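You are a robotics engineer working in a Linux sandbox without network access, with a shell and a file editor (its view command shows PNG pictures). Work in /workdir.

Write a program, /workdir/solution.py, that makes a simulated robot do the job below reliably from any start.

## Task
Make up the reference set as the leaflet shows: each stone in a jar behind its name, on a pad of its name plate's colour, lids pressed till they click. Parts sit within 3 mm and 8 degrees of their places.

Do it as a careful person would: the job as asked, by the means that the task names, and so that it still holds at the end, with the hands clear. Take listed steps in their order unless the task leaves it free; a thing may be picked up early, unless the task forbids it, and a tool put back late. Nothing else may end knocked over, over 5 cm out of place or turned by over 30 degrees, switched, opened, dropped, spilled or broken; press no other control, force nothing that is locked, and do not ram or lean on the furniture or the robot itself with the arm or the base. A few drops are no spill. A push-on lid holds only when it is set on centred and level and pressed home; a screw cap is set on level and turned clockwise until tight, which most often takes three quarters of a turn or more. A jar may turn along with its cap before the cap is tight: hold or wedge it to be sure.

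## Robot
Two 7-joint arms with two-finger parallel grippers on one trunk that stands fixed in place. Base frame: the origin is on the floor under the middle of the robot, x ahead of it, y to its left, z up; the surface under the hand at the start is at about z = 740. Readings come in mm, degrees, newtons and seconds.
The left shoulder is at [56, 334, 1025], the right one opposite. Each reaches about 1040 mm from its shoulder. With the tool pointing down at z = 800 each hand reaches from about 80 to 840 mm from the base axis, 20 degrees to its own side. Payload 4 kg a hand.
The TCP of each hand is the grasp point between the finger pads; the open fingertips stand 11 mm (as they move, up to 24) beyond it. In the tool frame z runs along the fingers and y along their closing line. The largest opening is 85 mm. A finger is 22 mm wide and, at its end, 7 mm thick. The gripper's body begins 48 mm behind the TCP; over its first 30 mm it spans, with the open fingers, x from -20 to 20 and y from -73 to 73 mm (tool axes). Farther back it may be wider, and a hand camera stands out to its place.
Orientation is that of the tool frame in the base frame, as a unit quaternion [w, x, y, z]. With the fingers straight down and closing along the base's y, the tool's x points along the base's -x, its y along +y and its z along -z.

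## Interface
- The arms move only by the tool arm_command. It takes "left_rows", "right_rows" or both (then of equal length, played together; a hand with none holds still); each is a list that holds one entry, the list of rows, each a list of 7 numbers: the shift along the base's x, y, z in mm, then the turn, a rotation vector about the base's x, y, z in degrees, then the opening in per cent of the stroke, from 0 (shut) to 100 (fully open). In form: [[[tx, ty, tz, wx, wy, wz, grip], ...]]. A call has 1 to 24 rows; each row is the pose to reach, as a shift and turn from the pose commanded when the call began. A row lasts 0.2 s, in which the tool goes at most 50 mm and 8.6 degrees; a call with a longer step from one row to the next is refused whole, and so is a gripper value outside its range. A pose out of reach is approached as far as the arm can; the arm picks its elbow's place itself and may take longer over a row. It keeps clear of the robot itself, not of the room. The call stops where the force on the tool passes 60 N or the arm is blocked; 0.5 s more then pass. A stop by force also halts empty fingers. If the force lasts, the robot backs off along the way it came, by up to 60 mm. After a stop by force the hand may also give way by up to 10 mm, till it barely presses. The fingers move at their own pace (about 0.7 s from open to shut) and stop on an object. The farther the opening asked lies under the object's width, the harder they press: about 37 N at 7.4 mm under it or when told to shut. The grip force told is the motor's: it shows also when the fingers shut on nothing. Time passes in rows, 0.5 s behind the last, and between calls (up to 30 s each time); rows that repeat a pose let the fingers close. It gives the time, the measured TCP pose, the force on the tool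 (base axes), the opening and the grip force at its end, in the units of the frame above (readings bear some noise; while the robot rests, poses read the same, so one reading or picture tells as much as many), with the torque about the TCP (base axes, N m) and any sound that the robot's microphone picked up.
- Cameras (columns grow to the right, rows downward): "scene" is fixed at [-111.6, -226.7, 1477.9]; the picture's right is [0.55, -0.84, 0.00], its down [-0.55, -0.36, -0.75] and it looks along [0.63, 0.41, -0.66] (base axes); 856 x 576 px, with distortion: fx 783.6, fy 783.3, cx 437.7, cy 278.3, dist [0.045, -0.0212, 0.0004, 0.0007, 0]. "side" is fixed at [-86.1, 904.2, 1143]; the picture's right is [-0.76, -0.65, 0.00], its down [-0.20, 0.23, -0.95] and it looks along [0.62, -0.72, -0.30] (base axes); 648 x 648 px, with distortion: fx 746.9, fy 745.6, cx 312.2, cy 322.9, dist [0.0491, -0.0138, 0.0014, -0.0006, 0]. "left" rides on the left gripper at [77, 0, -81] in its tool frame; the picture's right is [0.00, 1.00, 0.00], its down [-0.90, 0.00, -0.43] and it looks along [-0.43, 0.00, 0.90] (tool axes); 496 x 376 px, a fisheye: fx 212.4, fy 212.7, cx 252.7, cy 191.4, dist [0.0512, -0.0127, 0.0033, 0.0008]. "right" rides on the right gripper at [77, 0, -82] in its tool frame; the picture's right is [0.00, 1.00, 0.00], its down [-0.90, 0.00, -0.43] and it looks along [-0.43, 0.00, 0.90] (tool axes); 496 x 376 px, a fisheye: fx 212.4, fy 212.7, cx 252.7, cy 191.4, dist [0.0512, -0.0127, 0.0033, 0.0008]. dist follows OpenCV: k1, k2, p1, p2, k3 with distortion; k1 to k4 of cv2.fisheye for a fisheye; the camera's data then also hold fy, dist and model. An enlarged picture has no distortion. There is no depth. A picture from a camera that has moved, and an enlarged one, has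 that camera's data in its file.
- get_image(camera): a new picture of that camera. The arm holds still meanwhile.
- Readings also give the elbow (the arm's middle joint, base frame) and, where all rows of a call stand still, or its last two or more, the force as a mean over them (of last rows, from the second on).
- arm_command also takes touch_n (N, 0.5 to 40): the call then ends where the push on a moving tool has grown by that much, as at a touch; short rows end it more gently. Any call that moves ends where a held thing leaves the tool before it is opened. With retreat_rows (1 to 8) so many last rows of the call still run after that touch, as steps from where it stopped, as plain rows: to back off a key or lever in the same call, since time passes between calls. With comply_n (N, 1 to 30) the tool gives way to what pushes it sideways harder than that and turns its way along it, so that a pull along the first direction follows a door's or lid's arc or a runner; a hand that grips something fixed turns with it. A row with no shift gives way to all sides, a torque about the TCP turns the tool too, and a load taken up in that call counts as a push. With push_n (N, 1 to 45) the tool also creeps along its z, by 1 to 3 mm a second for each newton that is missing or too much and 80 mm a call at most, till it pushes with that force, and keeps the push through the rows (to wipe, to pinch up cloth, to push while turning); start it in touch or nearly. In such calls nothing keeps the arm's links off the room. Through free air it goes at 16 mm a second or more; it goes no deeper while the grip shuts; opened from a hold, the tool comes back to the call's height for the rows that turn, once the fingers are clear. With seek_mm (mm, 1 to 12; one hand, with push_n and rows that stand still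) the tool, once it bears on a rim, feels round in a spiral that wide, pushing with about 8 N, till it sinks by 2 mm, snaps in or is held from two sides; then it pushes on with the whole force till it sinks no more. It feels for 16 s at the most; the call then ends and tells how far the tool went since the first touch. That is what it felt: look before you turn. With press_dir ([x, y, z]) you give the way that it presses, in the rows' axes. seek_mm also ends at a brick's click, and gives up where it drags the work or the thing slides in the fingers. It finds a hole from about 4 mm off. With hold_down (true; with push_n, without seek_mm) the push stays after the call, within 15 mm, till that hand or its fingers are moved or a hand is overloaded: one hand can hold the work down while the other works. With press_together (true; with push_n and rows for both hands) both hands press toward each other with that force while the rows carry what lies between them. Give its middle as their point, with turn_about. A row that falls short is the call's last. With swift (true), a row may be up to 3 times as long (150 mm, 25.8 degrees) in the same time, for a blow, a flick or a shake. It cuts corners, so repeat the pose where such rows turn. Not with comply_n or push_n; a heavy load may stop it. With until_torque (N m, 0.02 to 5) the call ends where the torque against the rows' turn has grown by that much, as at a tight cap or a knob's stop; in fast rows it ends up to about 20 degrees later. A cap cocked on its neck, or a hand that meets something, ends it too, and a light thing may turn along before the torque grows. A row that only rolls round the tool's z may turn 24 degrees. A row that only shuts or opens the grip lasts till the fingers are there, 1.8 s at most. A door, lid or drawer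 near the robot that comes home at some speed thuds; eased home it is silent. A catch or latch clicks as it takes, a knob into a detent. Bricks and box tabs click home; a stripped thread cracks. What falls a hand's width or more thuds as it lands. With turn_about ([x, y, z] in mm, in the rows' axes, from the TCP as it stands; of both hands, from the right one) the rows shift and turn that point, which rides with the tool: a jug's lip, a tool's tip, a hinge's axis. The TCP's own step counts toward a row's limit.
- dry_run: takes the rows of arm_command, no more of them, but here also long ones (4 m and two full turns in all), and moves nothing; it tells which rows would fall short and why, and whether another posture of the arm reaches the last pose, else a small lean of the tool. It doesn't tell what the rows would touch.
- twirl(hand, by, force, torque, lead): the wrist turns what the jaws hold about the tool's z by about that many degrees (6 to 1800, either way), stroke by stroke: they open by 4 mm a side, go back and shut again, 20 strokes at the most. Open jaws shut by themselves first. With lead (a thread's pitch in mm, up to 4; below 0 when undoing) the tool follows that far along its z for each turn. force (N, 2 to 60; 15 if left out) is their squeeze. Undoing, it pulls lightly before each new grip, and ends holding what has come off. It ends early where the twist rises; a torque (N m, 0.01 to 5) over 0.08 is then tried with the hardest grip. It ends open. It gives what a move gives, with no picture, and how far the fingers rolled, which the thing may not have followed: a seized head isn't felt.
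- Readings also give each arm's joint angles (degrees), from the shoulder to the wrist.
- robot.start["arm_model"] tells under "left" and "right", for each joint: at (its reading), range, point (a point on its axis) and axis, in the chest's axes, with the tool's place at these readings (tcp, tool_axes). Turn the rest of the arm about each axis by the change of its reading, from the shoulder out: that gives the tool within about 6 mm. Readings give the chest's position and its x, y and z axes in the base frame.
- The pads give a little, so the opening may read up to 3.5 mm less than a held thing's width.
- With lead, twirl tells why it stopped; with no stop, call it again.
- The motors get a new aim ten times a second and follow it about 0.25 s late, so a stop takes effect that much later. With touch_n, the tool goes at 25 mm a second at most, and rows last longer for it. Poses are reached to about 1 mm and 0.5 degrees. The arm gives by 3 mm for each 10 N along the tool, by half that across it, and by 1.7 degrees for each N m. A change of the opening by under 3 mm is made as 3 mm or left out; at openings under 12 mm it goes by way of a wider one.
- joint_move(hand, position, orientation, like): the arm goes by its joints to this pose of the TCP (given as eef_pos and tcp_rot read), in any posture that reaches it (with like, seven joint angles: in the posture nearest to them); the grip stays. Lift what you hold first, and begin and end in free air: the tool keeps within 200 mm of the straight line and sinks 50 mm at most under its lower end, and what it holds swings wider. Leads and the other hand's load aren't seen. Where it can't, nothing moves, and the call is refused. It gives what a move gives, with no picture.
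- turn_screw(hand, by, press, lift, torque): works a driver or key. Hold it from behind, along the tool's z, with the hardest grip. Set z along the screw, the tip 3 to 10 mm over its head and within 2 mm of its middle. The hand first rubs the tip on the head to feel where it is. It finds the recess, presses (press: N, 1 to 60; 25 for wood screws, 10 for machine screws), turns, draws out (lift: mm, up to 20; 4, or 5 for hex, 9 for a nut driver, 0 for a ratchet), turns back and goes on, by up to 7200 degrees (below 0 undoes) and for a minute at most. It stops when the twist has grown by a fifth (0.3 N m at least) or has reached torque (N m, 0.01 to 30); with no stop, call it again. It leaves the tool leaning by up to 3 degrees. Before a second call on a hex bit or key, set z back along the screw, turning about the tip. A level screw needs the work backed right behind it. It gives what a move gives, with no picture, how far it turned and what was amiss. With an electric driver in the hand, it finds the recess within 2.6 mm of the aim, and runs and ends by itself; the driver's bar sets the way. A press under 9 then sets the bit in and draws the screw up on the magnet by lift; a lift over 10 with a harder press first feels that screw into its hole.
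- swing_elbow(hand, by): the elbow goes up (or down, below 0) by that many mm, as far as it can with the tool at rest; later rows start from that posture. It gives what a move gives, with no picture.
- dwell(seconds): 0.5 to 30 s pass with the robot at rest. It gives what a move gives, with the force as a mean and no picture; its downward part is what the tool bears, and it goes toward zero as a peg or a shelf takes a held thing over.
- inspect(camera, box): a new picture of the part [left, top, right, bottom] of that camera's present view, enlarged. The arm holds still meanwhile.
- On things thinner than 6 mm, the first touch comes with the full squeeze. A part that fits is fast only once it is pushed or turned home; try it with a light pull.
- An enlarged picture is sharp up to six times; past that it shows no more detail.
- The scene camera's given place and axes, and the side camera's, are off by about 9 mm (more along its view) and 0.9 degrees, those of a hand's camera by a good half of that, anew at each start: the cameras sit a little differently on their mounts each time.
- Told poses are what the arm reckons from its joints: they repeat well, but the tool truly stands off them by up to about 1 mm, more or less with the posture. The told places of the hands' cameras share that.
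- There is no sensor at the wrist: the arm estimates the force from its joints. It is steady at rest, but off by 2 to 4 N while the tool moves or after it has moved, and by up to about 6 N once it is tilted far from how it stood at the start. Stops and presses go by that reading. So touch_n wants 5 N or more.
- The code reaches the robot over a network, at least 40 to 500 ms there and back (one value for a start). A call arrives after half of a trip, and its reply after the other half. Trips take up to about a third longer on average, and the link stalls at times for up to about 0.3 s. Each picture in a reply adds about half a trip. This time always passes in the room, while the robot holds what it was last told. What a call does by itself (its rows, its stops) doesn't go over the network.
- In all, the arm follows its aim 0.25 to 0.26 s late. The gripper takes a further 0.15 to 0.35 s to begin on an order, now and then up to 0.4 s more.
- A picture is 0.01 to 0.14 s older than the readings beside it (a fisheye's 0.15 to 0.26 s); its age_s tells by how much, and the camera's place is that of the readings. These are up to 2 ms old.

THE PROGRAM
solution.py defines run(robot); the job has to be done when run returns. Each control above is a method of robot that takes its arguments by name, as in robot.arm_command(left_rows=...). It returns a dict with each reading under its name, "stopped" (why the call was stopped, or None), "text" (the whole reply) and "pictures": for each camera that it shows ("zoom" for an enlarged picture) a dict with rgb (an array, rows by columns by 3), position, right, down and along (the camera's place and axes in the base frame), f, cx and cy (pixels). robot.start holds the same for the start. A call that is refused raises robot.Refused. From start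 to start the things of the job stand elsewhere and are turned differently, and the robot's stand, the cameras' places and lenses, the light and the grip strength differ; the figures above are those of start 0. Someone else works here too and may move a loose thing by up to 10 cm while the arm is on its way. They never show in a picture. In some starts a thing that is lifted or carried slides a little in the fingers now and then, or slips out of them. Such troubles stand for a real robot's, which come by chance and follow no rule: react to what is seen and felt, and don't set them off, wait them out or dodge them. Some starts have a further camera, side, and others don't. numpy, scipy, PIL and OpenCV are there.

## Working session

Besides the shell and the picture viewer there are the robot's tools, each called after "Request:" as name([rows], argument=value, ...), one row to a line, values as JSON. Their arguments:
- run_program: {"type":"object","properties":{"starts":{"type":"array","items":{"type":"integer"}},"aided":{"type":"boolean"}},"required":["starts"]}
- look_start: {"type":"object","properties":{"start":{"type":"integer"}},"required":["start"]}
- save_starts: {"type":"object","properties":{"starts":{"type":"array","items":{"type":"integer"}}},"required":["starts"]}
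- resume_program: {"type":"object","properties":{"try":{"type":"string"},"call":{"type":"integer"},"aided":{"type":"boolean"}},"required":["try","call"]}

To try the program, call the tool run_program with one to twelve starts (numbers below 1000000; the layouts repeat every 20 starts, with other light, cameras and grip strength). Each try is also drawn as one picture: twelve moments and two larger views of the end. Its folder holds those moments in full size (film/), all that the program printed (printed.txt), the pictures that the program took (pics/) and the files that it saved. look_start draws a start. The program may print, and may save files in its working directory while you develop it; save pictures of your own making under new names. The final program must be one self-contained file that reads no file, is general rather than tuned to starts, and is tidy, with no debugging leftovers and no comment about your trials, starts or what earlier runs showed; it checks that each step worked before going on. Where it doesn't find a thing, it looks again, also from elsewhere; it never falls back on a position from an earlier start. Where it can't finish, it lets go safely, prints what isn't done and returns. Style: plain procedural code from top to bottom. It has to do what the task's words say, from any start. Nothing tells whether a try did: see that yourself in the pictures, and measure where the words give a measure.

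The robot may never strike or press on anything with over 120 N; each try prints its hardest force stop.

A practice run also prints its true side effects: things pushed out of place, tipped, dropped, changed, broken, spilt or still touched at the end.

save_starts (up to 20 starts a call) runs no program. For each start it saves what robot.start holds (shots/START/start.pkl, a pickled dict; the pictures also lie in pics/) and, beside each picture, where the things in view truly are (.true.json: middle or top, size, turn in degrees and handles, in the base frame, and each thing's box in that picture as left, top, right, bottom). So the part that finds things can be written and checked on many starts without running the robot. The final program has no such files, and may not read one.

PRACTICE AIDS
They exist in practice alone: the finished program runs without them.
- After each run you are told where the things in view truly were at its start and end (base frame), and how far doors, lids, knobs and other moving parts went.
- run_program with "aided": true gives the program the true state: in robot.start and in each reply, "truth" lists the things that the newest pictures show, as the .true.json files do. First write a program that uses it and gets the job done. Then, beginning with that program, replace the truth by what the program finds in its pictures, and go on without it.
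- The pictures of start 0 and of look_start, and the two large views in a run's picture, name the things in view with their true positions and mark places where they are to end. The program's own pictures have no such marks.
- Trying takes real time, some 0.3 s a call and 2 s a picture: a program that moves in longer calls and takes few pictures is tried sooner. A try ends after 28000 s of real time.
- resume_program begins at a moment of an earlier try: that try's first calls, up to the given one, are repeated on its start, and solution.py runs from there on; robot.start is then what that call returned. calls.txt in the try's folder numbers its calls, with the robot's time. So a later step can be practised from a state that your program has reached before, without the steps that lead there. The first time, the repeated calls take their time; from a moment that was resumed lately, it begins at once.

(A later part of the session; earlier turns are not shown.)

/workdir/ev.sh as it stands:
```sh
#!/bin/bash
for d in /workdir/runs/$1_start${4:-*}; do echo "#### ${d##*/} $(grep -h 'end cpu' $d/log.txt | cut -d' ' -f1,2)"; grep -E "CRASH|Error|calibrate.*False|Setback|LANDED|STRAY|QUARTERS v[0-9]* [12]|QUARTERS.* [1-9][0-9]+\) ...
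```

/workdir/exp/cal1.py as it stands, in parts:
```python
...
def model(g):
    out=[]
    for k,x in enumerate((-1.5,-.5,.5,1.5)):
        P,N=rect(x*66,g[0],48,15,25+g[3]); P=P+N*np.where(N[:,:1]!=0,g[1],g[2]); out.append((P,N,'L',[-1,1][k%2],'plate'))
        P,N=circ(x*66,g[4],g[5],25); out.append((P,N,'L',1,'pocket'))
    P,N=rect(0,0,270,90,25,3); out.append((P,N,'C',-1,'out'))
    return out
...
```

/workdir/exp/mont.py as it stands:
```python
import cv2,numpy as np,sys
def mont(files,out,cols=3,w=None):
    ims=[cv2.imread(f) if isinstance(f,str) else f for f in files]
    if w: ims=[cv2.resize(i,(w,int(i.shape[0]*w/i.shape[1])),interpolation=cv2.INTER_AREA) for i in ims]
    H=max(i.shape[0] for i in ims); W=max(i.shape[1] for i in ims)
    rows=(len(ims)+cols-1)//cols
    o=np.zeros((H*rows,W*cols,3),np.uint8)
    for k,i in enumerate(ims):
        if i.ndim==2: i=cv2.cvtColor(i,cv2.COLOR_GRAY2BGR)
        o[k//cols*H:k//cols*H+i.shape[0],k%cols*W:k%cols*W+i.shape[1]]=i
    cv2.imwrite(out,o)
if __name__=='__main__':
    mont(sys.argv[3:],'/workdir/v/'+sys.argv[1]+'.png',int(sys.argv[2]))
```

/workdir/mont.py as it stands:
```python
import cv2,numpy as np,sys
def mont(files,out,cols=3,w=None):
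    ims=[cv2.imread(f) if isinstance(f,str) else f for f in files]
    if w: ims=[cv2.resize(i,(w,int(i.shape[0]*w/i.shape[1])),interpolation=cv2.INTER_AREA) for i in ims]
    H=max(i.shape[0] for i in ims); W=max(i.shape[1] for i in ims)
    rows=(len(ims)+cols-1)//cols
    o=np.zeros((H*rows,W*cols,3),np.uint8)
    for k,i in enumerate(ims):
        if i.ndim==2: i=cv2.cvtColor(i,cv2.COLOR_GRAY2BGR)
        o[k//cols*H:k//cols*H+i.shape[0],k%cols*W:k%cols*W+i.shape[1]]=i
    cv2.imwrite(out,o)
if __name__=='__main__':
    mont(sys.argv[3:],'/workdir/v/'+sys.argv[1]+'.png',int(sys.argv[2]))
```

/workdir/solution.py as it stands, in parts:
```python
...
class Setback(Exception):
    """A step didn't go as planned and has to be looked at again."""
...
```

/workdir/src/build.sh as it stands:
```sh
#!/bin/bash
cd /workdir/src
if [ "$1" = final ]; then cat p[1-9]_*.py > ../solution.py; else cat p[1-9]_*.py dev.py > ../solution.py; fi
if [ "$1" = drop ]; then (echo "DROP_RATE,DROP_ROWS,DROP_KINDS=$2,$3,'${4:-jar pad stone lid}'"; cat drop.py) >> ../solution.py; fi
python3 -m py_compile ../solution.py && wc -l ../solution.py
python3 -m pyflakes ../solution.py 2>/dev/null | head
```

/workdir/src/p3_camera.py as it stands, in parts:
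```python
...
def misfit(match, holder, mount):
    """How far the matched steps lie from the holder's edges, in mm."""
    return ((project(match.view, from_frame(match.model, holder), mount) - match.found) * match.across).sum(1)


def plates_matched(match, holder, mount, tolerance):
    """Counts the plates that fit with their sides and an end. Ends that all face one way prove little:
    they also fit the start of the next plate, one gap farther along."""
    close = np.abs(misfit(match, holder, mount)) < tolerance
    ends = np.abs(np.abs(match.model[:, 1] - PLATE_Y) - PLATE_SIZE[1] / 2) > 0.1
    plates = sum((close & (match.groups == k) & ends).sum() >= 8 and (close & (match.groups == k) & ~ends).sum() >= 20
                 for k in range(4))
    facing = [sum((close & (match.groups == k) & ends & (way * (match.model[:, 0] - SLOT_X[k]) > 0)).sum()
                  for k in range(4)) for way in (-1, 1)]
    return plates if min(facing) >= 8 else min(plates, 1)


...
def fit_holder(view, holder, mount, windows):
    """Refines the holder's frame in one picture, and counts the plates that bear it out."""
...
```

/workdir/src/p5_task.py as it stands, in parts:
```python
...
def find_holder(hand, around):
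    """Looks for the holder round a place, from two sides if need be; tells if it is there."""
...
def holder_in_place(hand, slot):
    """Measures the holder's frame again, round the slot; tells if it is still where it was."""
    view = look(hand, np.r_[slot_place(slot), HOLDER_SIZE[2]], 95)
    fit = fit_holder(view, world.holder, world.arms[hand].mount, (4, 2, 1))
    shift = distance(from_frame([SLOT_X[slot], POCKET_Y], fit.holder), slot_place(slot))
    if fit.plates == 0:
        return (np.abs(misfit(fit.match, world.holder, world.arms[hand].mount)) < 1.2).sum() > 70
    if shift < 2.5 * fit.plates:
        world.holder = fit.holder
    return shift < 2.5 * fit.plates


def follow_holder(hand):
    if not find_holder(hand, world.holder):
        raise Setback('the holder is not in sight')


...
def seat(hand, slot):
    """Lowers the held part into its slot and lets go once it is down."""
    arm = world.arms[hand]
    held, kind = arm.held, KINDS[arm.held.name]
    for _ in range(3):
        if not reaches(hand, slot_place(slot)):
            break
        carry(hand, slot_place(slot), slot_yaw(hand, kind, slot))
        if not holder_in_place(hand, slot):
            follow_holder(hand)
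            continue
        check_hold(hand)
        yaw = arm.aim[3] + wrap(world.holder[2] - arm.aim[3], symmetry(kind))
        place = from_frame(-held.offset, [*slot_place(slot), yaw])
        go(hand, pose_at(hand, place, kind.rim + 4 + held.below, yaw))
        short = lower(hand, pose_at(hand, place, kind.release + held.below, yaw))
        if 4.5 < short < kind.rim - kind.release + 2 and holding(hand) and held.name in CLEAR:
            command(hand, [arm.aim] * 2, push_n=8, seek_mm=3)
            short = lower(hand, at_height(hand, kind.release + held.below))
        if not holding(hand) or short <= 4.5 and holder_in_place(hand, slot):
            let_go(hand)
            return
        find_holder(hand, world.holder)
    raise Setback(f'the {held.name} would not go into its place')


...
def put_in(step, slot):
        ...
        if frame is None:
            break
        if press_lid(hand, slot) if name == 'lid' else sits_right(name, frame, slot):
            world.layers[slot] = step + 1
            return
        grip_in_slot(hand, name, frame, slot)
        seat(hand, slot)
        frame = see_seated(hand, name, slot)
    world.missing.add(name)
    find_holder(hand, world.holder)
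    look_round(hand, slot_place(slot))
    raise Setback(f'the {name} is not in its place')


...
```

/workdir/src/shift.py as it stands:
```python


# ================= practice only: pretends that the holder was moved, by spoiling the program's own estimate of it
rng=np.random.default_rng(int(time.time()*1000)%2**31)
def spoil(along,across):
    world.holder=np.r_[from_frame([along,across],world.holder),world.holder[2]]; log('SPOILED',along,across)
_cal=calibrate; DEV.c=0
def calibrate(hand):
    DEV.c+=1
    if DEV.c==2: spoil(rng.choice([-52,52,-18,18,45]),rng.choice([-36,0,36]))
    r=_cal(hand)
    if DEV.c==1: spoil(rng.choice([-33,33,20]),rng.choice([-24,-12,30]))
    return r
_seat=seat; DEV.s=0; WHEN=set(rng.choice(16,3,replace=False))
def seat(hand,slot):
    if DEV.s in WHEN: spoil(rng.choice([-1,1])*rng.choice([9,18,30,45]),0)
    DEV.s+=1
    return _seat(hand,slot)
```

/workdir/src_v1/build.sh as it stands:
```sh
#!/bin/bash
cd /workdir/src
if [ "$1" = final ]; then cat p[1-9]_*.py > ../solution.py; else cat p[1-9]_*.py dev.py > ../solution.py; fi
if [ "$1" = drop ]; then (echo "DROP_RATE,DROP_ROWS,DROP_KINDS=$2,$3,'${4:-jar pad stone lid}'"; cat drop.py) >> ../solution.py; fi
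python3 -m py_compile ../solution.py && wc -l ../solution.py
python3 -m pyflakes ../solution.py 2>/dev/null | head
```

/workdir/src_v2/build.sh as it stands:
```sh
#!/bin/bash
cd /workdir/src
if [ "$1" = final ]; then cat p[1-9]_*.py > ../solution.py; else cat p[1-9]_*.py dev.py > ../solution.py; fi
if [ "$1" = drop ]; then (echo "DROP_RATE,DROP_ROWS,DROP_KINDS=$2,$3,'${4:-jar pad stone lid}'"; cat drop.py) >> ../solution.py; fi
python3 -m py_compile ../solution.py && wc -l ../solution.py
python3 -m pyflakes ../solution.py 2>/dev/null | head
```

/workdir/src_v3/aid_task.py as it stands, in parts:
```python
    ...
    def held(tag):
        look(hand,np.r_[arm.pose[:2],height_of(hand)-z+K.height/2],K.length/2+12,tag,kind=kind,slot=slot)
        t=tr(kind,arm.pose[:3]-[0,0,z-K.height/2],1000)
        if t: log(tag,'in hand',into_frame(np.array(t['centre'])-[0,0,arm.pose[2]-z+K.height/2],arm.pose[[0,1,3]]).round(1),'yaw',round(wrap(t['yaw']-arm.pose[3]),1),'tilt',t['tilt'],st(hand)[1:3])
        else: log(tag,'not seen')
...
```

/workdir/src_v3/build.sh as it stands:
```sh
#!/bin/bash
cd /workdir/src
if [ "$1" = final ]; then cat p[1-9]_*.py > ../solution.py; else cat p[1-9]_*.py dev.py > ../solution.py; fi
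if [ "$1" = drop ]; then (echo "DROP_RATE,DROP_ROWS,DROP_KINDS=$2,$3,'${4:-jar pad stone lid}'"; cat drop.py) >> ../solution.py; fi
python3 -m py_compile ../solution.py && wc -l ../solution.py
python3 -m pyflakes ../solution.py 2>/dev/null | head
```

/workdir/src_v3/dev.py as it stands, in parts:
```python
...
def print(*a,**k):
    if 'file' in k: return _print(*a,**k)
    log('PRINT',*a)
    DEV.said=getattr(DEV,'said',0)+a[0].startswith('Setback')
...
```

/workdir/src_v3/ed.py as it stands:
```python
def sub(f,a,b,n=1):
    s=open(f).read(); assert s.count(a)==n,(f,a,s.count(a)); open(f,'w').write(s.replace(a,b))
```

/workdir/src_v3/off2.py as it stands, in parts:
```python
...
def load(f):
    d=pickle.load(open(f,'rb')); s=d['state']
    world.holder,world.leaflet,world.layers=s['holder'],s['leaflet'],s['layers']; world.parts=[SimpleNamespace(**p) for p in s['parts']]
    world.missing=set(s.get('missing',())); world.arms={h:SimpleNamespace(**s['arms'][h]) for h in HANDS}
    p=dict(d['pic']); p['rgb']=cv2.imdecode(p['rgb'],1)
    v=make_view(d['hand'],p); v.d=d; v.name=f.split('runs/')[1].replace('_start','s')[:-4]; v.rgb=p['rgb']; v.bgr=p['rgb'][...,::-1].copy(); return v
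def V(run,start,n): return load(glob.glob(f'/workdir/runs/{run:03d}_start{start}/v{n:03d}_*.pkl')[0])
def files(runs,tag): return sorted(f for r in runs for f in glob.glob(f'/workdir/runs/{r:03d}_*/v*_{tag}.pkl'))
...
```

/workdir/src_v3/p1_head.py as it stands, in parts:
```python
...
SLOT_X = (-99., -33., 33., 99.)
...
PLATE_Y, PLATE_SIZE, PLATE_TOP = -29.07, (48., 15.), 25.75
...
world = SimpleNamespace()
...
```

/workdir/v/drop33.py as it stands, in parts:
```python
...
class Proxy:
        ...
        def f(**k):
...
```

```bash
cd /workdir; (cd src; ./build.sh final); for d in runs/052_*; do echo "### $d"; grep -E "SPOILED|calibrate|table |find_holder|Setback|holder v.*False|GRAB|STRAY|stopped|holder v.*True 0|TAKE|thud" $d/log.txt | sed 's/^[0-9.]* //; s/PRINT Setback//; s/array//g; s/np.float64//g; s/\.0\b//g; s/\.[0-9][0-9]*//g; s/  */ /g; s/the //g' | cut -c1-100 | head -48; done
```

```text
1577 ../solution.py
### runs/052_start305
#25 find_holder left [488. 88. 0.] True [480 85 166] None
#46 calibrate left True [ 4 1 7 -0 0 0] [484 91 166]
#46 SPOILED 20 -24
#54 find_holder left [469 119 166] True [484 91 166] None
#62 find_holder left [484 91 166] True [484 91 166] None
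#62 table left 740
#62 SPOILED 45 -36
#85 calibrate right False [0. 0. 0. 0. 0. 0.] [448 136 166]
#88 find_holder right [448 136 166] True [484 90 166] None
#110 calibrate right True [-0 3 -8 -0 0 0] [483 91 166]
#118 find_holder right [483 91 166] True [483 91 166] None
#118 table right 740
#221 SPOILED -18 0
#239 find_holder left [501 87 167. ] True [484 91 167] None
#242 : white pad is not in its place
#255 STRAY v82 white pad None
#282 STRAY v93 white pad None
#321 : no white pad is in sight and in reach
#335 STRAY v116 white pad (([595, 55, 52. ]), ([-117, 9, 52. ]), None)
#335 GRAB left white pad [595 55] 26 44
#416 stopped stopped in row 3 (left hand): held thing left tool; commanded pose is now measured one
#417 stopped stopped in row 3 (left hand): held thing left tool; commanded pose is now measured one
#490 SPOILED 45 0
#493 holder v160 True 0 [ 0 -0 -0]
#496 holder v161 True 0 [ 0 -0 0]
#500 holder v162 True 0 [ 0 -0 0]
#503 holder v164 True 0 [ 0 -0 0]
#507 find_holder right [439 102 166] True [483 91 166] None
#510 : amber is not in its place
#527 STRAY v174 amber (([480, 77, 37. ]), ([-1, 14, 37. ]), None)
#527 GRAB left amber [480 77] 25 29
#546 GRAB left amber [446 -8] 0 2
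#577 GRAB left amber [511 435 ] 0 2
#630 GRAB left amber [503 388] 0 2
#660 GRAB left amber [519 399] 0 2
#683 : amber could not be brought to hand
#716 TAKE OUT [514 73 179 ]
#743 SPOILED 18 0
#762 find_holder left [466 95 166] True [484 91 167] None
#765 : lapis is not in its place
#778 STRAY v231 lapis None
#806 STRAY v242 lapis (([415, 92, 31. ]), ([66 , 13, 31. ]), None)
#806 GRAB left lapis [415 92] 25 27
#825 GRAB left lapis [361 8] 0 2
#895 TAKE OUT [384 103 155]
### runs/052_start410
#24 find_holder left [440. 208. 0.] True [439 205 9] None
#45 calibrate left True [-1 -2 3 0 0 -0] [436 203 9]
#45 SPOILED -33 -24
#52 find_holder left [407 174 9] True [436 203 9 ] None
#60 find_holder left [436 203 9 ] True [437. 203 9] None
#60 table left 740
#60 SPOILED -18 0
#84 calibrate right True [-2 6 -5 -0 0 0] [437 203 9]
#92 find_holder right [437 203 9] True [437 203 9] None
#92 table right 740
#171 SPOILED -30 0
#174 holder v52 True 0 [1 0 0]
#182 find_holder left [406 198 9] True [436 203 9] None
#187 : jar no longer lies level between fingers
#301 stopped stopped in row 2 (left hand): held thing left tool; commanded pose is now measured one
#303 : fingers did not get a steady hold of white pad
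#316 SPOILED -30 0
#319 holder v95 True 0 [ 0 -0 0]
#322 holder v96 True 0 [ 0 -0 -0]
#326 holder v97 True 0 [-0 0 -0]
#329 holder v99 True 0 [ 0 -0 -0. ]
#333 find_holder left [406 198 9] True [436 203 9 ] None
#336 : white pad is not in its place
#349 STRAY v109 white pad (([432, 211, 37. ]), ([-2, 8, 37. ]), None)
#349 GRAB left white pad [432 211] 25 29
#355 stopped stopped in row 3 (left hand): held thing left tool; commanded pose is now measured one
#398 SPOILED 30 0
#401 holder v120 True 0 [ 0 0 -0]
#404 holder v121 True 0 [ 2 0 -0]
#408 holder v122 True 0 [-1 -0 -0]
#411 holder v124 True 0 [-3 -0 -0]
#415 find_holder left [466 208 9] True [436 203 9] None
#418 : black pad is not in its place
#432 GRAB left black pad [582 243] 0 9
#462 GRAB left black pad [476 473] 0 9
### runs/052_start707
#25 find_holder left [340. 168. 0.] True [371 184 189] None
#46 calibrate left True [-2 0 8 0 0 -0] [373 182 189]
#46 SPOILED 33 -24
#54 find_holder left [337 200 189] True [373 182 189] None
#62 find_holder left [373 182 189] True [373 182 189] None
#62 table left 740
#62 SPOILED -18 0
#85 calibrate right True [ 1 6 -11 0 0 0] [373 181 189]
#93 find_holder right [373 181 189] True [373 182 189] None
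#93 table right 740
#150 SPOILED 9 0
#153 holder v45 True 0 [-1 -0 -0]
#164 find_holder left [364 180 189] True [373 182 189] None
#358 SPOILED 45 0
#362 holder v100 True 0 [ 0 0 -0]
#365 holder v101 True 0 [ 0 0 -0]
#370 holder v102 True 0 [0 0 0]
#373 holder v104 True 0 [0 0 0]
#377 find_holder left [328 175 189] True [373 182 189] None
#380 : lapis is not in its place
#393 STRAY v114 lapis (([311, 170, 34. ]), ([63, 2, 34. ]), None)
#393 GRAB left lapis [311 170] 25 27
#412 GRAB left lapis [356 69] 0 2
#472 SPOILED -45 0
#475 holder v130 True 0 [-0 0 -0]
#478 holder v131 True 0 [-0 -0 -0]
#482 holder v132 True 0 [-0 -0 -0. ]
#484 holder v134 True 0 [-0 -0 0. ]
#488 find_holder left [417 189 189] True [373 182 189] None
#491 : agate is not in its place
#504 STRAY v144 agate (([305, 144, 37. ]), ([73, 26, 37. ]), None)
#504 GRAB left agate [305 144] 25 29
#526 GRAB left agate [348 70] 0 2
### runs/052_start776
#25 find_holder left [444. 108. 0.] True [441 100 3] None
#46 calibrate left True [ 1 1. -4 -0 -0 0] [441 102 4]
#46 SPOILED 20 -12
#54 find_holder left [462 91 4] True [441 102 4] None
#62 find_holder left [441 102 4] True [441 102 4] None
#62 table left 740
#62 SPOILED 18 0
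#85 calibrate right True [-5 -3 -4 -0 0 0] [442 102 4]
#93 find_holder right [442 102 4] True [442 102 4] None
#93 table right 740
#127 SPOILED -9 0
#130 holder v38 True 0 [-2 -0 0]
#135 stopped stopped in row 2 (left hand): it sank and bears again, or is held from two sides; comma
#139 find_holder left [432 101 4] True [438 98 5] None
#149 stopped stopped in row 2 (left hand): it sank and bears again, or is held from two sides; comma
#167 SPOILED 45 0
#170 holder v48 True 0 [ 0 -0 -0]
#179 find_holder left [482 102 5] True [438 98 5] None
#225 SPOILED 9 0
#246 find_holder left [448 99 5] True [438 98 5] None
#249 : white pad is not in its place
#262 STRAY v79 white pad None
#289 STRAY v90 white pad None
#344 stopped stopped in row 19 (left hand): held thing left tool; commanded pose is now measured one
#344 GO FAILED left [338 99 822 135 0. 0. ] [338 99. 826 135 0 0] [66, 30, 36, 121, -30, 37, 35] ["l
#344 : left hand was stopped: stopped in row 19 (left hand): held thing left tool; commanded pose is
#368 STRAY v117 white pad None
#394 STRAY v128 white pad None
#430 stopped stopped in row 14 (left hand): held thing left tool; commanded pose is now measured one
#430 GO FAILED left [338 99 822 135 0. 0. ] [338 100. 822 135 -0 0] [47, 27, 10, 120, -8, 33, 14] ["
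#430 : left hand was stopped: stopped in row 14 (left hand): held thing left tool; commanded pose is
#440 TAKE OUT [335 102 0. ]
#464 find_holder left [438 98 5] True [438 99 5] None
#467 : white pad is not in its place
#481 STRAY v157 white pad None
#507 STRAY v168 white pad None
#543 stopped stopped in row 13 (left hand): held thing left tool; commanded pose is now measured one
#543 GO FAILED left [339 99 822 135 0. 0. ] [338 110 822 124 -0 0] [30, 27, -10, 121, 8, 32, 9] ["le
#543 : left hand was stopped: stopped in row 13 (left hand): held thing left tool; commanded pose is
#553 TAKE OUT [335 102 0. ]
#559 stopped stopped in row 3 (left hand): held thing left tool; commanded pose is now measured one
#578 find_holder left [438 98 5] True [438 98 5] None
#581 : white pad is not in its place
#584 TAKE OUT [334 103 0. ]
#668 : fingers did not get a steady hold of black pad
#807 stopped stopped in row 2 (right hand): it sank and bears again, or is held from two sides; comm
```

```bash
cd /workdir; for f in runs/0{2,3,4}*/log.txt; do n=$(grep -c "holder v.*True 0 " $f); t=$(grep -c "holder v" $f); [ $n -gt 0 ] && echo "$f $n/$t"; done; cat runs/0{2,3,4}*/log.txt | grep -c "holder v"; cat runs/0{2,3,4}*/log.txt | grep "holder v.*False" | cut -d' ' -f3- | cut -c1-70 | head -30
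```

```text
4068
   holder v28 False 0 [0. 0. 0.]
```

```bash
cd /workdir/src; cat > t36.py <<'EOF'
exec(open('/workdir/src/off2.py').read())
import collections
from multiprocessing import Pool
def job(f):
  try:
    v=load(f); m=world.arms[v.hand].mount
    fit=fit_holder(v,world.holder,m,(4,2,1)); match=fit.match
    if len(match.model)<40: return f,0,0
    close = np.abs(misfit(match, fit.holder, m)) < .6
    ends = np.abs(np.abs(match.model[:, 1] - PLATE_Y) - PLATE_SIZE[1] / 2) > 0.1
    facing = [sum((close & (match.groups == k) & ends & (way * (match.model[:, 0] - SLOT_X[k]) > 0)).sum() for k in range(4)) for way in (-1, 1)]
    return f,int(fit.plates),int(min(facing))
  except Exception as e: return f,-1,-1
F=files(range(26,49),'holder_in_place'); print(len(F))
with Pool(8) as p: R=p.map(job,F,20)
print(sorted(collections.Counter((a,min(b,12)) for f,a,b in R).items())); print([(f[14:],a,b) for f,a,b in R if b<8][:20])
EOF
python3 t36.py
```

```text
2209
[((1, 12), 53), ((2, 12), 1011), ((3, 12), 944), ((4, 12), 201)]
[]
```

```bash
cd /workdir/src; python3 - <<'EOF'
from ed import sub
sub('p3_camera.py','return plates if min(facing) >= 8 else min(plates, 1)','return plates if min(facing) >= 8 else 0')
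sub('p3_camera.py','''Ends that all face one way prove little:
    they also fit''','''Ends that all face one way prove nothing:
    they also fit''')
f='p5_task.py'
sub(f,'''    if fit.plates == 0:
        return (np.abs(misfit(fit.match, world.holder, world.arms[hand].mount)) < 1.2).sum() > 70
''','')
sub(f,'''            return
        find_holder(hand, world.holder)
    raise Setback(f'the {held.name} would''','''            return
    raise Setback(f'the {held.name} would''')
sub(f,'''    world.missing.add(name)
    find_holder(hand, world.holder)
''','''    world.missing.add(name)
''')
EOF
sed -i 's/rng.choice(16,3,replace=False)/rng.choice(16,5,replace=False)/; s/rng.choice(\[9,18,30,45\])/rng.choice([6,9,18,18,30,45,66,84])/' shift.py
./build.sh; cat shift.py >> ../solution.py
```

```text
1677 ../solution.py
```

Request:
run_program(starts=[776,707,305,410])

```text
start 776: the program ran to its end; ended at 1091 s after 600 calls; force stops 0; side effects: none; picture: runs/053_start776/film.png
truly, at the start (base frame, mm): jar holder middle [442.0, 102.0, 752.0], turned 4.0 degrees; gem jar middle [480.0, 222.0, 751.0], turned -76.0 degrees; jar pad middle [619.0, 172.0, 751.0], turned -70.0 degrees; jade stone middle [494.0, -57.0, 746.0], turned -88.0 degrees; gem jar middle [493.0, 392.0, 751.0], turned -44.0 degrees; jar pad middle [696.0, 151.0, 751.0], turned -116.0 degrees; amber stone middle [539.0, -113.0, 746.0], turned -83.0 degrees; gem jar middle [629.0, 284.0, 751.0], turned -110.0 degrees; jar pad middle [677.0, 21.0, 751.0], turned -109.0 degrees; lapis stone middle [636.0, -142.0, 745.0], turned -15.0 degrees; gem jar middle [683.0, 391.0, 751.0], turned -116.0 degrees; jar pad middle [682.0, 93.0, 751.0], turned -109.0 degrees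; agate stone middle [634.0, -182.0, 746.0], turned -25.0 degrees; jar lid middle [403.0, -201.0, 752.0], turned 40.0 degrees; jar lid middle [526.0, -236.0, 752.0], turned -64.0 degrees; jar lid middle [682.0, -244.0, 752.0], turned 132.0 degrees
truly, at the end (base frame, mm): jar holder middle [442.0, 102.0, 752.0], turned 4.0 degrees; gem jar middle [541.0, 119.0, 767.0], turned -72.0 degrees; jar pad middle [343.0, 105.0, 771.0], turned 24.0 degrees; jade stone middle [342.0, 105.0, 784.0], turned 4.0 degrees; gem jar middle [343.0, 105.0, 767.0], turned 50.0 degrees; jar pad middle [541.0, 119.0, 771.0], turned -139.0 degrees; amber stone middle [408.0, 109.0, 784.0], turned 3.0 degrees; gem jar middle [408.0, 109.0, 767.0], turned -95.0 degrees; jar pad middle [474.0, 115.0, 771.0], turned 178.0 degrees; lapis stone middle [475.0, 116.0, 783.0], turned 78.0 degrees; gem jar middle [474.0, 114.0, 767.0], turned 149.0 degrees; jar pad middle [409.0, 109.0, 771.0], turned -95.0 degrees; agate stone middle [540.0, 120.0, 784.0], turned 4.0 degrees; jar lid middle [541.0, 119.0, 784.0], turned 44.0 degrees; jar lid middle [343.0, 105.0, 784.0], turned 120.0 degrees; jar lid middle [408.0, 109.0, 784.0], turned 126.0 degrees
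[4, 4, 4, 4] setbacks 2

start 707: the program ran to its end; ended at 874 s after 575 calls; force stops 0; side effects: none; picture: runs/053_start707/film.png
truly, at the start (base frame, mm): jar holder middle [373.0, 182.0, 752.0], turned -171.0 degrees; gem jar middle [393.0, 343.0, 751.0], turned -108.0 degrees; jar pad middle [581.0, 135.0, 751.0], turned -120.0 degrees; jade stone middle [616.0, -36.0, 746.0], turned -107.0 degrees; gem jar middle [472.0, 383.0, 751.0], turned -77.0 degrees; jar pad middle [553.0, 245.0, 751.0], turned -86.0 degrees; amber stone middle [442.0, 77.0, 746.0], turned -46.0 degrees; gem jar middle [581.0, 330.0, 751.0], turned -87.0 degrees; jar pad middle [632.0, 78.0, 751.0], turned -76.0 degrees; lapis stone middle [470.0, 2.0, 745.0], turned -9.0 degrees; gem jar middle [561.0, 394.0, 751.0], turned -82.0 degrees; jar pad middle [610.0, 197.0, 751.0], turned -47.0 degrees; agate stone middle [349.0, -15.0, 746.0], turned 12.0 degrees; jar lid middle [483.0, -195.0, 752.0], turned -87.0 degrees; jar lid middle [570.0, -244.0, 752.0], turned -109.0 degrees; jar lid middle [656.0, -150.0, 752.0], turned -60.0 degrees
truly, at the end (base frame, mm): jar holder middle [373.0, 182.0, 752.0], turned -171.0 degrees; gem jar middle [473.0, 187.0, 767.0], turned -149.0 degrees; jar pad middle [473.0, 187.0, 771.0], turned -124.0 degrees; jade stone middle [473.0, 187.0, 784.0], turned -171.0 degrees; gem jar middle [407.0, 177.0, 767.0], turned -108.0 degrees; jar pad middle [408.0, 177.0, 771.0], turned -102.0 degrees; amber stone middle [408.0, 177.0, 784.0], turned -171.0 degrees; gem jar middle [343.0, 168.0, 767.0], turned 72.0 degrees; jar pad middle [342.0, 167.0, 771.0], turned 127.0 degrees; lapis stone middle [342.0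, 167.0, 783.0], turned -146.0 degrees; gem jar middle [277.0, 157.0, 767.0], turned -93.0 degrees; jar pad middle [278.0, 157.0, 771.0], turned 140.0 degrees; agate stone middle [277.0, 157.0, 784.0], turned 8.0 degrees; jar lid middle [277.0, 157.0, 784.0], turned -88.0 degrees; jar lid middle [407.0, 177.0, 784.0], turned -110.0 degrees; jar lid middle [473.0, 187.0, 784.0], turned -41.0 degrees
[4, 4, 4, 4] setbacks 0

start 305: the program ran to its end; ended at 3403 s after 2055 calls; force stops 0; side effects: none; picture: runs/053_start305/film.png
truly, at the start (base frame, mm): jar holder middle [483.0, 92.0, 752.0], turned 167.0 degrees; gem jar middle [554.0, 257.0, 751.0], turned 22.0 degrees; jar pad middle [617.0, 245.0, 751.0], turned -90.0 degrees; jade stone middle [624.0, -145.0, 746.0], turned -89.0 degrees; gem jar middle [476.0, 350.0, 751.0], turned -90.0 degrees; jar pad middle [679.0, 187.0, 751.0], turned -99.0 degrees; amber stone middle [580.0, -46.0, 746.0], turned -57.0 degrees; gem jar middle [558.0, 343.0, 751.0], turned 177.0 degrees; jar pad middle [671.0, 29.0, 751.0], turned -100.0 degrees; lapis stone middle [582.0, -94.0, 745.0], turned -28.0 degrees; gem jar middle [678.0, 401.0, 751.0], turned -87.0 degrees; jar pad middle [669.0, 85.0, 751.0], turned 154.0 degrees; agate stone middle [535.0, -20.0, 746.0], turned -27.0 degrees; jar lid middle [474.0, -114.0, 752.0], turned -91.0 degrees; jar lid middle [556.0, -244.0, 752.0], turned -81.0 degrees; jar lid middle [699.0, -133.0, 752.0], turned -111.0 degrees
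truly, at the end (base frame, mm): jar holder middle [483.0, 92.0, 752.0], turned 167.0 degrees; gem jar middle [577.0, 60.0, 767.0], turned -20.0 degrees; jar pad middle [578.0, 59.0, 771.0], turned 56.0 degrees; jade stone middle [578.0, 61.0, 784.0], turned 2.0 degrees; gem jar middle [449.0, 89.0, 767.0], turned 100.0 degrees; jar pad middle [383.0, 105.0, 771.0], turned -102.0 degrees; amber stone middle [545.0, 55.0, 773.0], turned 175.0 degrees; gem jar middle [512.0, 74.0, 767.0], turned 144.0 degrees; jar pad middle [450.0, 89.0, 771.0], turned 39.0 degrees; lapis stone middle [384.0, 263.0, 727.0], turned 20.0 degrees; gem jar middle [384.0, 104.0, 767.0], turned 97.0 degrees; jar pad middle [512.0, 74.0, 771.0], turned 21.0 degrees; agate stone middle [384.0, 104.0, 784.0], turned -13.0 degrees; jar lid middle [474.0, -114.0, 752.0], turned -91.0 degrees; jar lid middle [556.0, -244.0, 752.0], turned -81.0 degrees; jar lid middle [699.0, -133.0, 752.0], turned -111.0 degrees
[3, 2, 2, 3] setbacks 30

start 410: the program ran to its end; ended at 1091 s after 743 calls; force stops 1, the hardest at 60 N; side effects: none; picture: runs/053_start410/film.png
truly, at the start (base frame, mm): jar holder middle [437.0, 203.0, 752.0], turned 9.0 degrees; gem jar middle [437.0, 342.0, 751.0], turned -68.0 degrees; jar pad middle [634.0, 234.0, 751.0], turned -100.0 degrees; jade stone middle [436.0, -40.0, 746.0], turned -141.0 degrees; gem jar middle [491.0, 452.0, 751.0], turned -84.0 degrees; jar pad middle [555.0, 356.0, 751.0], turned -112.0 degrees; amber stone middle [455.0, 38.0, 746.0], turned -44.0 degrees; gem jar middle [636.0, 390.0, 751.0], turned -108.0 degrees; jar pad middle [602.0, 4.0, 751.0], turned 128.0 degrees; lapis stone middle [612.0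, -48.0, 745.0], turned 74.0 degrees; gem jar middle [611.0, 479.0, 751.0], turned -67.0 degrees; jar pad middle [638.0, 143.0, 751.0], turned -72.0 degrees; agate stone middle [468.0, -90.0, 746.0], turned -8.0 degrees; jar lid middle [428.0, -183.0, 752.0], turned -89.0 degrees; jar lid middle [538.0, -189.0, 752.0], turned -91.0 degrees; jar lid middle [633.0, -117.0, 752.0], turned -108.0 degrees
truly, at the end (base frame, mm): jar holder middle [436.0, 203.0, 752.0], turned 10.0 degrees; gem jar middle [337.0, 197.0, 767.0], turned 36.0 degrees; jar pad middle [337.0, 197.0, 771.0], turned -165.0 degrees; jade stone middle [337.0, 196.0, 784.0], turned 9.0 degrees; gem jar middle [402.0, 207.0, 767.0], turned -45.0 degrees; jar pad middle [402.0, 207.0, 771.0], turned -82.0 degrees; amber stone middle [401.0, 206.0, 784.0], turned 9.0 degrees; gem jar middle [467.0, 219.0, 767.0], turned 154.0 degrees; jar pad middle [467.0, 219.0, 771.0], turned 51.0 degrees; lapis stone middle [467.0, 219.0, 783.0], turned -75.0 degrees; gem jar middle [533.0, 229.0, 767.0], turned -68.0 degrees; jar pad middle [533.0, 229.0, 771.0], turned -70.0 degrees; agate stone middle [534.0, 230.0, 784.0], turned 10.0 degrees; jar lid middle [467.0, 219.0, 784.0], turned 141.0 degrees; jar lid middle [533.0, 229.0, 784.0], turned -111.0 degrees; jar lid middle [337.0, 197.0, 784.0], turned 81.0 degrees
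[4, 4, 4, 4] setbacks 1
```

```bash
cd /workdir; (cd src; ./build.sh final); f=runs/053_start305/log.txt; grep -n "== jade" $f | head -1; awk '/== jade/{p=1} p' $f | grep -v "look_round\|survey" | sed 's/array//g; s/np.float64//g; s/  */ /g' | cut -c1-170 | head -75
```

```text
1573 ../solution.py
147:531.4 #340 == jade 0
531.4 #340 == jade 0
531.4 #340 pick right jade [ 624.2 -143.74] 0
549.8 #349 measure v101 [ -1.11 -0.6 -89.14] score 0.05 None
552.9 #351 measure v102 [ 0.39 -0.29 90.62] score 0.03 None
557.1 #353 lower short -0.4 h25.8 gap 27.6/0.0 F[1.1, -0.6, 3.0]
560.3 #355 grip h25.9 gap 16.8/17.9 F[1.0, 1.3, 2.6] [0.13 0. ]
565.0 #358 holder v103 True 2 [-0.58 0.42 -0.01]
565.0 #358 hold [0.13 0. ] h79.6 gap 16.8/18.2 F[1.4, -0.5, 1.2]
568.4 #360 lower short 0.3 h66.2 gap 16.8/18.1 F[0.6, 0.5, 3.5]
568.4 #361 holder v104 True 2 [ 0.01 -0.11 0.01]
573.4 #365 holder v105 True 2 [ 0.11 -0. 0. ]
573.4 #366 truth []
573.4 #366 seated v106 [ 0.52 0.77 -11.77] score 0.05 None
573.4 #366 == amber 1
573.4 #366 pick right amber [579.4 -45.74] 0
581.4 #372 measure v108 [ -0.09 -0.12 -56.55] score 0.09 None
584.5 #374 measure v109 [ 0.54 0.12 -57.12] score 0.07 None
589.0 #376 lower short -0.1 h26.0 gap 29.5/0.2 F[1.1, 1.8, 1.8]
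592.2 #378 grip h26.3 gap 18.8/17.7 F[1.3, 1.8, 1.8] [0.42 0. ]
592.2 #378 SPOILED -18 0
596.1 #381 holder v110 True 2 [-0.04 -0.01 -0.01]
596.1 #381 hold [0.42 0. ] h87.7 gap 18.8/18.0 F[2.0, -1.5, 1.6]
599.5 #383 lower short 0.6 h66.9 gap 18.8/17.6 F[2.4, -0.7, 2.7]
599.5 #384 holder v111 True 2 [-0.16 -0.04 0.04]
604.4 #388 holder v112 True 2 [-0.01 0.03 -0.05]
604.4 #389 truth []
604.4 #389 seated v113 None score 0.34 None
612.9 #392 holder v114 True 2 [ 0.06 -0.39 0.04]
612.9 #393 truth []
612.9 #393 seated v115 None score 0.28 None
615.4 #395 truth []
615.4 #395 PRINT Setback: the amber is not in its place
615.4 #395 == amber 1
617.8 #397 holder v117 True 2 [-0.17 0.02 -0.02]
617.8 #398 truth []
617.8 #398 seated v118 None score 0.27 None
622.1 #400 holder v119 True 3 [ 0.19 0.2 -0.05]
622.1 #401 truth []
622.1 #401 seated v120 None score 0.28 None
628.8 #404 joint move right [-24.7, 20.2, -7.3, 84.9, 2.8, 75.1, 163.2] None
641.9 #411 STRAY v123 amber (([548.7 , 67.24, 34. ]), ([-51.28, 8.6 , 34. ]), None)
641.9 #411 GRAB left amber [548.7 67.24] 28.84 39.0
649.7 #414 lower short -0.1 h63.0 gap 32.4/0.0 F[-1.4, 0.4, -0.8]
658.0 #419 PRINT Setback: the fingers did not get a steady hold of the amber
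658.0 #419 recover ('left', ([549. , 67.1 , 803.1 , 0. , 0.23, 0.11]), None)
662.8 #423 truth []
662.8 #423 == amber 1
666.5 #426 holder v125 True 2 [ 0.88 -0.23 0.07]
666.5 #427 truth []
666.5 #427 seated v126 None score 0.25 None
670.8 #429 holder v127 True 3 [-0.08 0.33 -0.01]
670.8 #430 truth []
670.8 #430 seated v128 None score 0.36 None
679.0 #437 STRAY v131 amber (([547.5 , 69.34, 37. ]), ([-48.88, 7.16, 37. ]), None)
679.0 #437 GRAB left amber [547.5 69.34] 28.84 39.0
688.0 #440 lower short -0.0 h63.1 gap 32.9/0.1 F[-0.7, 0.9, -0.7]
695.6 #445 PRINT Setback: the fingers did not get a steady hold of the amber
695.6 #445 recover ('left', ([547.5 , 69.3 , 803. , 179.89, 0.11, 0.23]), None)
700.4 #449 truth []
700.4 #449 == amber 1
704.1 #452 holder v133 True 3 [-0.24 -0.17 0. ]
704.1 #453 truth []
704.1 #453 seated v134 None score 0.27 None
707.2 #455 holder v135 True 3 [-0.04 0.01 0.01]
707.2 #456 truth []
707.2 #456 seated v136 None score 0.25 None
715.4 #463 STRAY v139 amber (([549.22, 73.18, 37. ]), ([-49.92, 2.82, 37. ]), None)
715.4 #463 GRAB left amber [549.22 73.18] 28.84 39.0
723.2 #466 lower short -0.1 h63.0 gap 33.6/0.0 F[0.3, 1.1, 0.3]
731.0 #471 PRINT Setback: the fingers did not get a steady hold of the amber
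731.0 #471 recover ('left', ([549.2 , 72.8 , 803.1 , 179.66, -0. , -0.23]), None)
735.8 #475 truth []
735.8 #475 == amber 1
739.5 #478 holder v141 True 3 [ 0.05 0.19 -0.02]
739.5 #479 truth []
```

```bash
cd /workdir; f=runs/053_start305/log.txt; awk '/== lapis/{p=1} p' $f | grep -v "survey" | sed 's/array//g; s/np.float64//g; s/  */ /g' | cut -c1-200 | head -40
```

```text
1222.0 #803 == lapis 2
1222.0 #803 pick left lapis [583.28 -91.26] 0
1229.0 #808 measure v237 [-0.05 -0.44 62.46] score 0.03 None
1233.3 #810 lower short -0.3 h25.8 gap 30.8/0.0 F[-1.1, 0.7, -0.8]
1236.3 #812 grip h26.0 gap 19.9/17.1 F[-1.1, 0.7, -0.8] [-0.06 0. ]
1240.2 #815 holder v238 True 3 [ 0.05 0.26 -0.06]
1240.2 #815 hold [-0.06 0. ] h87.4 gap 19.9/18.5 F[0.0, -0.7, -1.0]
1243.6 #817 lower short 0.6 h66.6 gap 19.9/17.0 F[-0.9, 0.5, 0.8]
1243.6 #818 holder v239 True 3 [-0.2 -0.11 -0.02]
1248.5 #822 holder v240 True 3 [ 0.24 -0.09 0.09]
1248.5 #823 truth []
1248.5 #823 seated v241 None score 0.49 None
1257.4 #826 holder v242 True 3 [ 0.39 -0.19 0.04]
1257.4 #827 truth []
1257.4 #827 seated v243 None score 0.45 None
1260.0 #829 truth []
1260.0 #829 look_round v244 [467.24 84.5 ] aga[534,-18] lid[475,-115] lid[558,-244] lid[664,-48] lid[700,-133]
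1260.0 #829 PRINT Setback: the lapis is not in its place
1260.0 #829 == lapis 2
1262.4 #831 holder v245 True 3 [-0.02 0.04 -0.03]
1262.4 #832 truth []
1262.4 #832 seated v246 None score 0.39 None
1266.8 #834 holder v247 True 3 [ 0.21 0.29 -0.04]
1266.8 #835 truth []
1266.8 #835 seated v248 None score 0.45 None
1275.5 #842 STRAY v251 lapis (([483.83, 89.16, 37. ]), ([17.99, 2.12, 37. ]), None)
1275.5 #842 GRAB left lapis [483.83 89.16] 29.88 39.0
1282.7 #845 lower short 1.3 h64.4 gap 31.6/0.4 F[-2.5, 2.5, 0.9]
1288.6 #849 grabbed h64.2 gap 9.2/18.6 F[-2.5, 2.3, 1.1]
1288.6 #849 put_down left [444. -8.]
1297.2 #854 lower short 5.2 h39.0 gap 9.2/17.3 F[-1.1, 1.0, -0.1]
1300.4 #856 pick left lapis [444. -8.] 0
1313.5 #864 QUARTERS v254 2 lapis None
1313.5 #864 GRAB left lapis [443.02 -4.69] 0 2
1322.1 #867 lower short -0.3 h25.8 gap 31.2/0.0 F[-0.3, 1.4, -0.6]
1328.6 #871 grabbed h25.9 gap 10.8/17.9 F[-0.6, 1.8, -0.9]
1328.6 #871 TURN left 2
1328.6 #871 spot left [508. 344.]
1338.5 #875 lower short 0.7 h26.1 gap 10.8/17.5 F[0.2, 2.4, 0.4]
1346.0 #878 lower short -0.3 h24.7 gap 30.8/0.1 F[-0.7, 2.2, -0.9]
```

```bash
cd /workdir; f=runs/053_start305/log.txt; awk '/== lapis/{p=1} p' $f | grep -v "survey" | sed 's/array//g; s/np.float64//g; s/  */ /g' | cut -c1-160 | sed -n '41,85p'
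```

```text
1357.3 #883 lower short -0.2 h21.0 gap 19.6/16.4 F[-1.7, -1.0, 1.3]
1366.7 #889 truth []
1366.7 #889 look_round v255 [508. 344.] aga[535,-19] lid[475,-114] lid[558,-244] lid[664,-48] lid[700,-133]
1371.4 #892 joint move left [-33.5, 20.8, -4.2, 83.8, 1.6, 75.4, 164.4] None
1408.0 #910 PRINT Setback: no lapis is in sight and in reach
1408.0 #910 == lapis 2
1415.1 #913 holder v264 True 3 [-0.43 -0.01 0.01]
1415.1 #914 truth []
1415.1 #914 seated v265 None score inf None
1418.2 #916 holder v266 True 3 [0.04 0.08 0.05]
1418.2 #917 truth []
1418.2 #917 seated v267 None score inf None
1426.8 #924 STRAY v270 lapis None
1471.0 #951 STRAY v281 lapis None
1539.9 #989 PRINT Setback: no lapis is in sight and in reach
1539.9 #989 == lapis 2
1547.3 #992 holder v298 True 3 [ 0.1 -0.07 -0.04]
1547.3 #993 truth []
1547.3 #993 seated v299 None score inf None
1551.6 #995 holder v300 True 3 [-0.19 0.63 -0.03]
1551.6 #996 truth []
1551.6 #996 seated v301 None score inf None
1560.2 #1003 STRAY v304 lapis None
1565.9 #1006 joint move left [-33.2, 20.9, -3.4, 83.6, 1.2, 75.5, 164.7] None
1611.7 #1031 STRAY v315 lapis None
1618.8 #1034 joint move left [-33.3, 20.9, -4.0, 83.7, 1.6, 75.6, 164.2] None
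1682.5 #1070 PRINT Setback: no lapis is in sight and in reach
1682.5 #1070 == lapis 2
1689.6 #1073 holder v332 True 3 [ 0.14 -0.52 0.03]
1689.6 #1074 truth []
1689.6 #1074 seated v333 None score inf None
1692.6 #1076 holder v334 True 3 [0.03 0.08 0.02]
1692.6 #1077 truth []
1692.6 #1077 seated v335 None score inf None
1701.1 #1084 STRAY v338 lapis None
1745.2 #1111 STRAY v349 lapis None
1814.7 #1149 PRINT Setback: no lapis is in sight and in reach
1814.7 #1149 == lapis 2
1822.1 #1152 holder v366 True 3 [ 0.12 -0.22 -0.02]
1822.1 #1153 truth []
1822.1 #1153 seated v367 None score inf None
1826.4 #1155 holder v368 True 3 [-0.16 0.33 -0.02]
1826.4 #1156 truth []
1826.4 #1156 seated v369 None score inf None
1834.9 #1163 STRAY v372 lapis None
```

```bash
cd /workdir/src; cat > t37.py <<'EOF'
exec(open('/workdir/src/off2.py').read())
v=V(53,305,255); T=np.unpackbits(v.d['state']['chart'])[:351*351].reshape(351,351)
im=np.dstack([T*160]*3).astype(np.uint8); im=cv2.resize(im,None,fx=2,fy=2,interpolation=0)
def px(p): return (int((p[1]-100+700)/2),int((p[0]-600+700)/2))
cv2.circle(im,px((384,263)),5,(0,0,255),-1); cv2.circle(im,px((508,344)),5,(0,255,0),-1)
w=[V(53,305,254),v]
r=np.vstack([cv2.resize(x.bgr,(351,351)) for x in w]); cv2.imwrite('/workdir/v/a.png',np.hstack([im,r]))
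EOF
python3 t37.py
```

```text
(no output)
```

View /workdir/v/a.png

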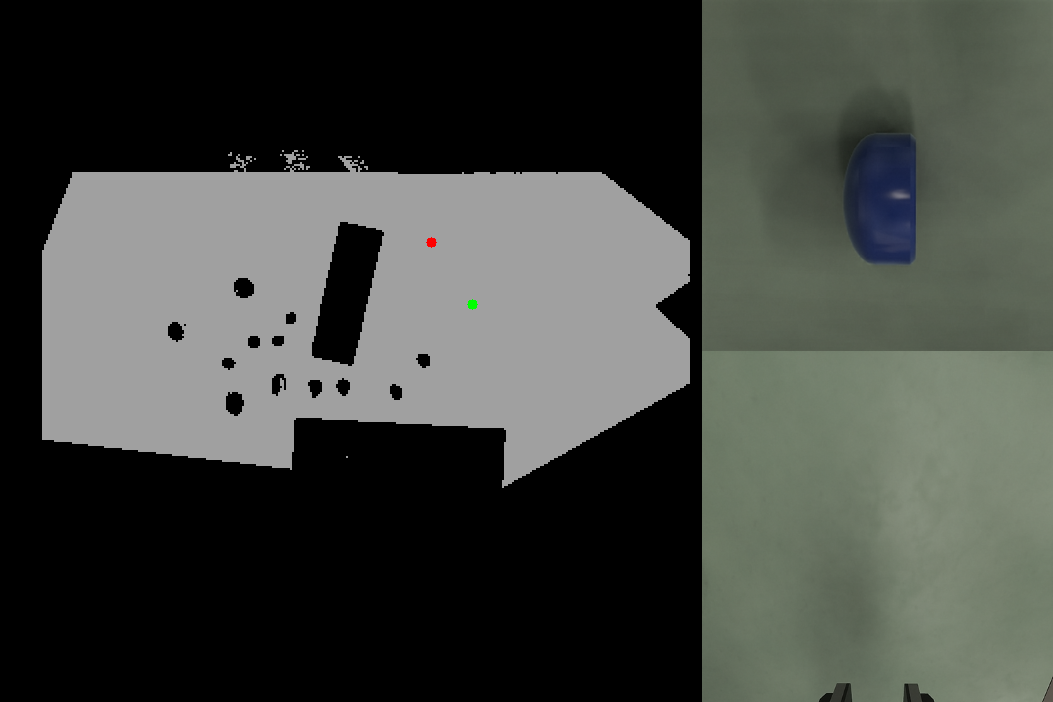

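```bash
cd /workdir; for d in runs/041_start305 runs/042_start305; do ls $d; head -c 1500 $d/printed.txt; echo; tail -25 $d/solution.py | cut -c1-200; done; grep -l "727.0" runs/*/log.txt | head; grep -h -o "'lapis[^)]*)" runs/0[2-4]*/log.txt | grep -v "74[4-9].0\]\|75[0-9].0\]\|7[6-9][0-9].0\]\|8[0-9][0-9].0\]" | sort | uniq -c | head
```

```text
calls.txt
film
film.png
pics
printed.txt
solution.py
501.5 [515.4, -2.6, 827.4] 27.6 None
Traceback (most recent call last):
  File "solution.py", line 6, in run
    print(r['time'],[(t['centre'],t['tilt']) for t in r.get('truth',[]) if 'lapis' in t['name']])
          ~^^^^^^^^
KeyError: 'time'

def run(robot):
    s=robot.start
    print(s['time'], s['right_eef_pos'], s['right_finger_gap'], s.get('stopped'))
    for i in range(8):
        r=robot.get_image(camera='scene')
        print(r['time'],[(t['centre'],t['tilt']) for t in r.get('truth',[]) if 'lapis' in t['name']])
calls.txt
film
film.png
pics
printed.txt
solution.py
498.4 [515.4, -2.7, 827.6] [-0.001, 0.62, 0.785, -0.001] 15.6 0.0 stopped in row 9 (right hand): the held thing left the tool; the commanded pose is now the measured one
[]
[([310.0, -19.0, 750.0], 102)]
[([300.0, -78.0, 750.0], 88)]
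[([321.0, -165.0, 750.0], 90)]
[([344.0, -249.0, 750.0], 90)]

def run(robot):
    s=robot.start
    print(s['time'], s['right_eef_pos'], s['right_tcp_rot'], s['right_finger_gap'], s['right_finger_force'], s.get('stopped'))
    print([l for l in s['text'].split('\n') if 'heard' in l])
    print([(t['centre'],t['tilt']) for t in s.get('truth',[]) if 'lapis' in t['name']])
    for i in range(3):
        r=robot.get_image(camera='scene')
        print([(t['centre'],t['tilt']) for t in r.get('truth',[]) if 'lapis' in t['name']])
runs/013_start0/log.txt
runs/024_start41/log.txt
runs/024_start53/log.txt
runs/028_start54/log.txt
runs/028_start55/log.txt
runs/028_start56/log.txt
runs/029_start57/log.txt
runs/029_start59/log.txt
runs/029_start60/log.txt
runs/030_start63/log.txt
      1 'lapis sto', [510.0, -275.0, 727.0], 176)
      3 'lapis sto', [545.0, 73.0, 727.0], 176)
      3 'lapis sto', [545.0, 73.0, 727.0], 177)
      3 'lapis sto', [547.0, 40.0, 727.0], 176)
      1 'lapis sto', [555.0, 88.0, 727.0], 177)
      1 'lapis sto', [555.0, 89.0, 727.0], 177)
      1 'lapis sto', [557.0, 36.0, 727.0], 178)
      1 'lapis sto', [557.0, 94.0, 727.0], 177)
      1 'lapis sto', [558.0, 34.0, 727.0], 178)
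      1 'lapis sto', [558.0, 94.0, 727.0], 177)
```

```bash
cd /workdir; grep -H -o "('[a-z ]*', \[[-0-9., ]*, 7[0-3][0-9].0\], [0-9]*)" runs/*/log.txt | sed 's/runs\///; s/\/log.txt//' | awk -F: '{c[$1]++; if(c[$1]<=4) print}' | uniq | head -50
```

```text
024_start41:('lapis stone', [421.0, 220.0, 727.0], 176)
028_start54:('lapis stone', [553.0, -275.0, 727.0], 176)
028_start54:('lapis stone', [553.0, -275.0, 727.0], 175)
028_start54:('lapis stone', [553.0, -275.0, 727.0], 178)
028_start54:('lapis stone', [555.0, -274.0, 727.0], 178)
028_start55:('lapis stone', [442.0, 616.0, 727.0], 176)
028_start55:('lapis stone', [442.0, 616.0, 727.0], 175)
028_start55:('lapis stone', [448.0, 632.0, 727.0], 178)
028_start55:('lapis stone', [449.0, 634.0, 727.0], 178)
028_start56:('lapis stone', [530.0, -367.0, 727.0], 176)
028_start56:('lapis stone', [545.0, -369.0, 727.0], 178)
028_start56:('lapis stone', [547.0, -369.0, 727.0], 178)
028_start56:('lapis stone', [548.0, -369.0, 727.0], 178)
029_start57:('lapis stone', [523.0, -324.0, 727.0], 176)
029_start59:('lapis stone', [485.0, -336.0, 727.0], 176)
029_start60:('lapis stone', [326.0, 248.0, 727.0], 176)
029_start60:('lapis stone', [326.0, 248.0, 727.0], 175)
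029_start60:('lapis stone', [312.0, 263.0, 727.0], 178)
029_start60:('lapis stone', [310.0, 264.0, 727.0], 178)
032_start73:('lapis sto', [547.0, 40.0, 727.0], 176)
032_start73:('lapis stone', [547.0, 40.0, 727.0], 176)
032_start73:('lapis sto', [547.0, 40.0, 727.0], 176)
034_start77:('lapis sto', [510.0, -275.0, 727.0], 176)
034_start77:('lapis stone', [510.0, -275.0, 727.0], 176)
034_start77:('lapis stone', [508.0, -275.0, 727.0], 178)
034_start77:('lapis stone', [507.0, -276.0, 727.0], 178)
```

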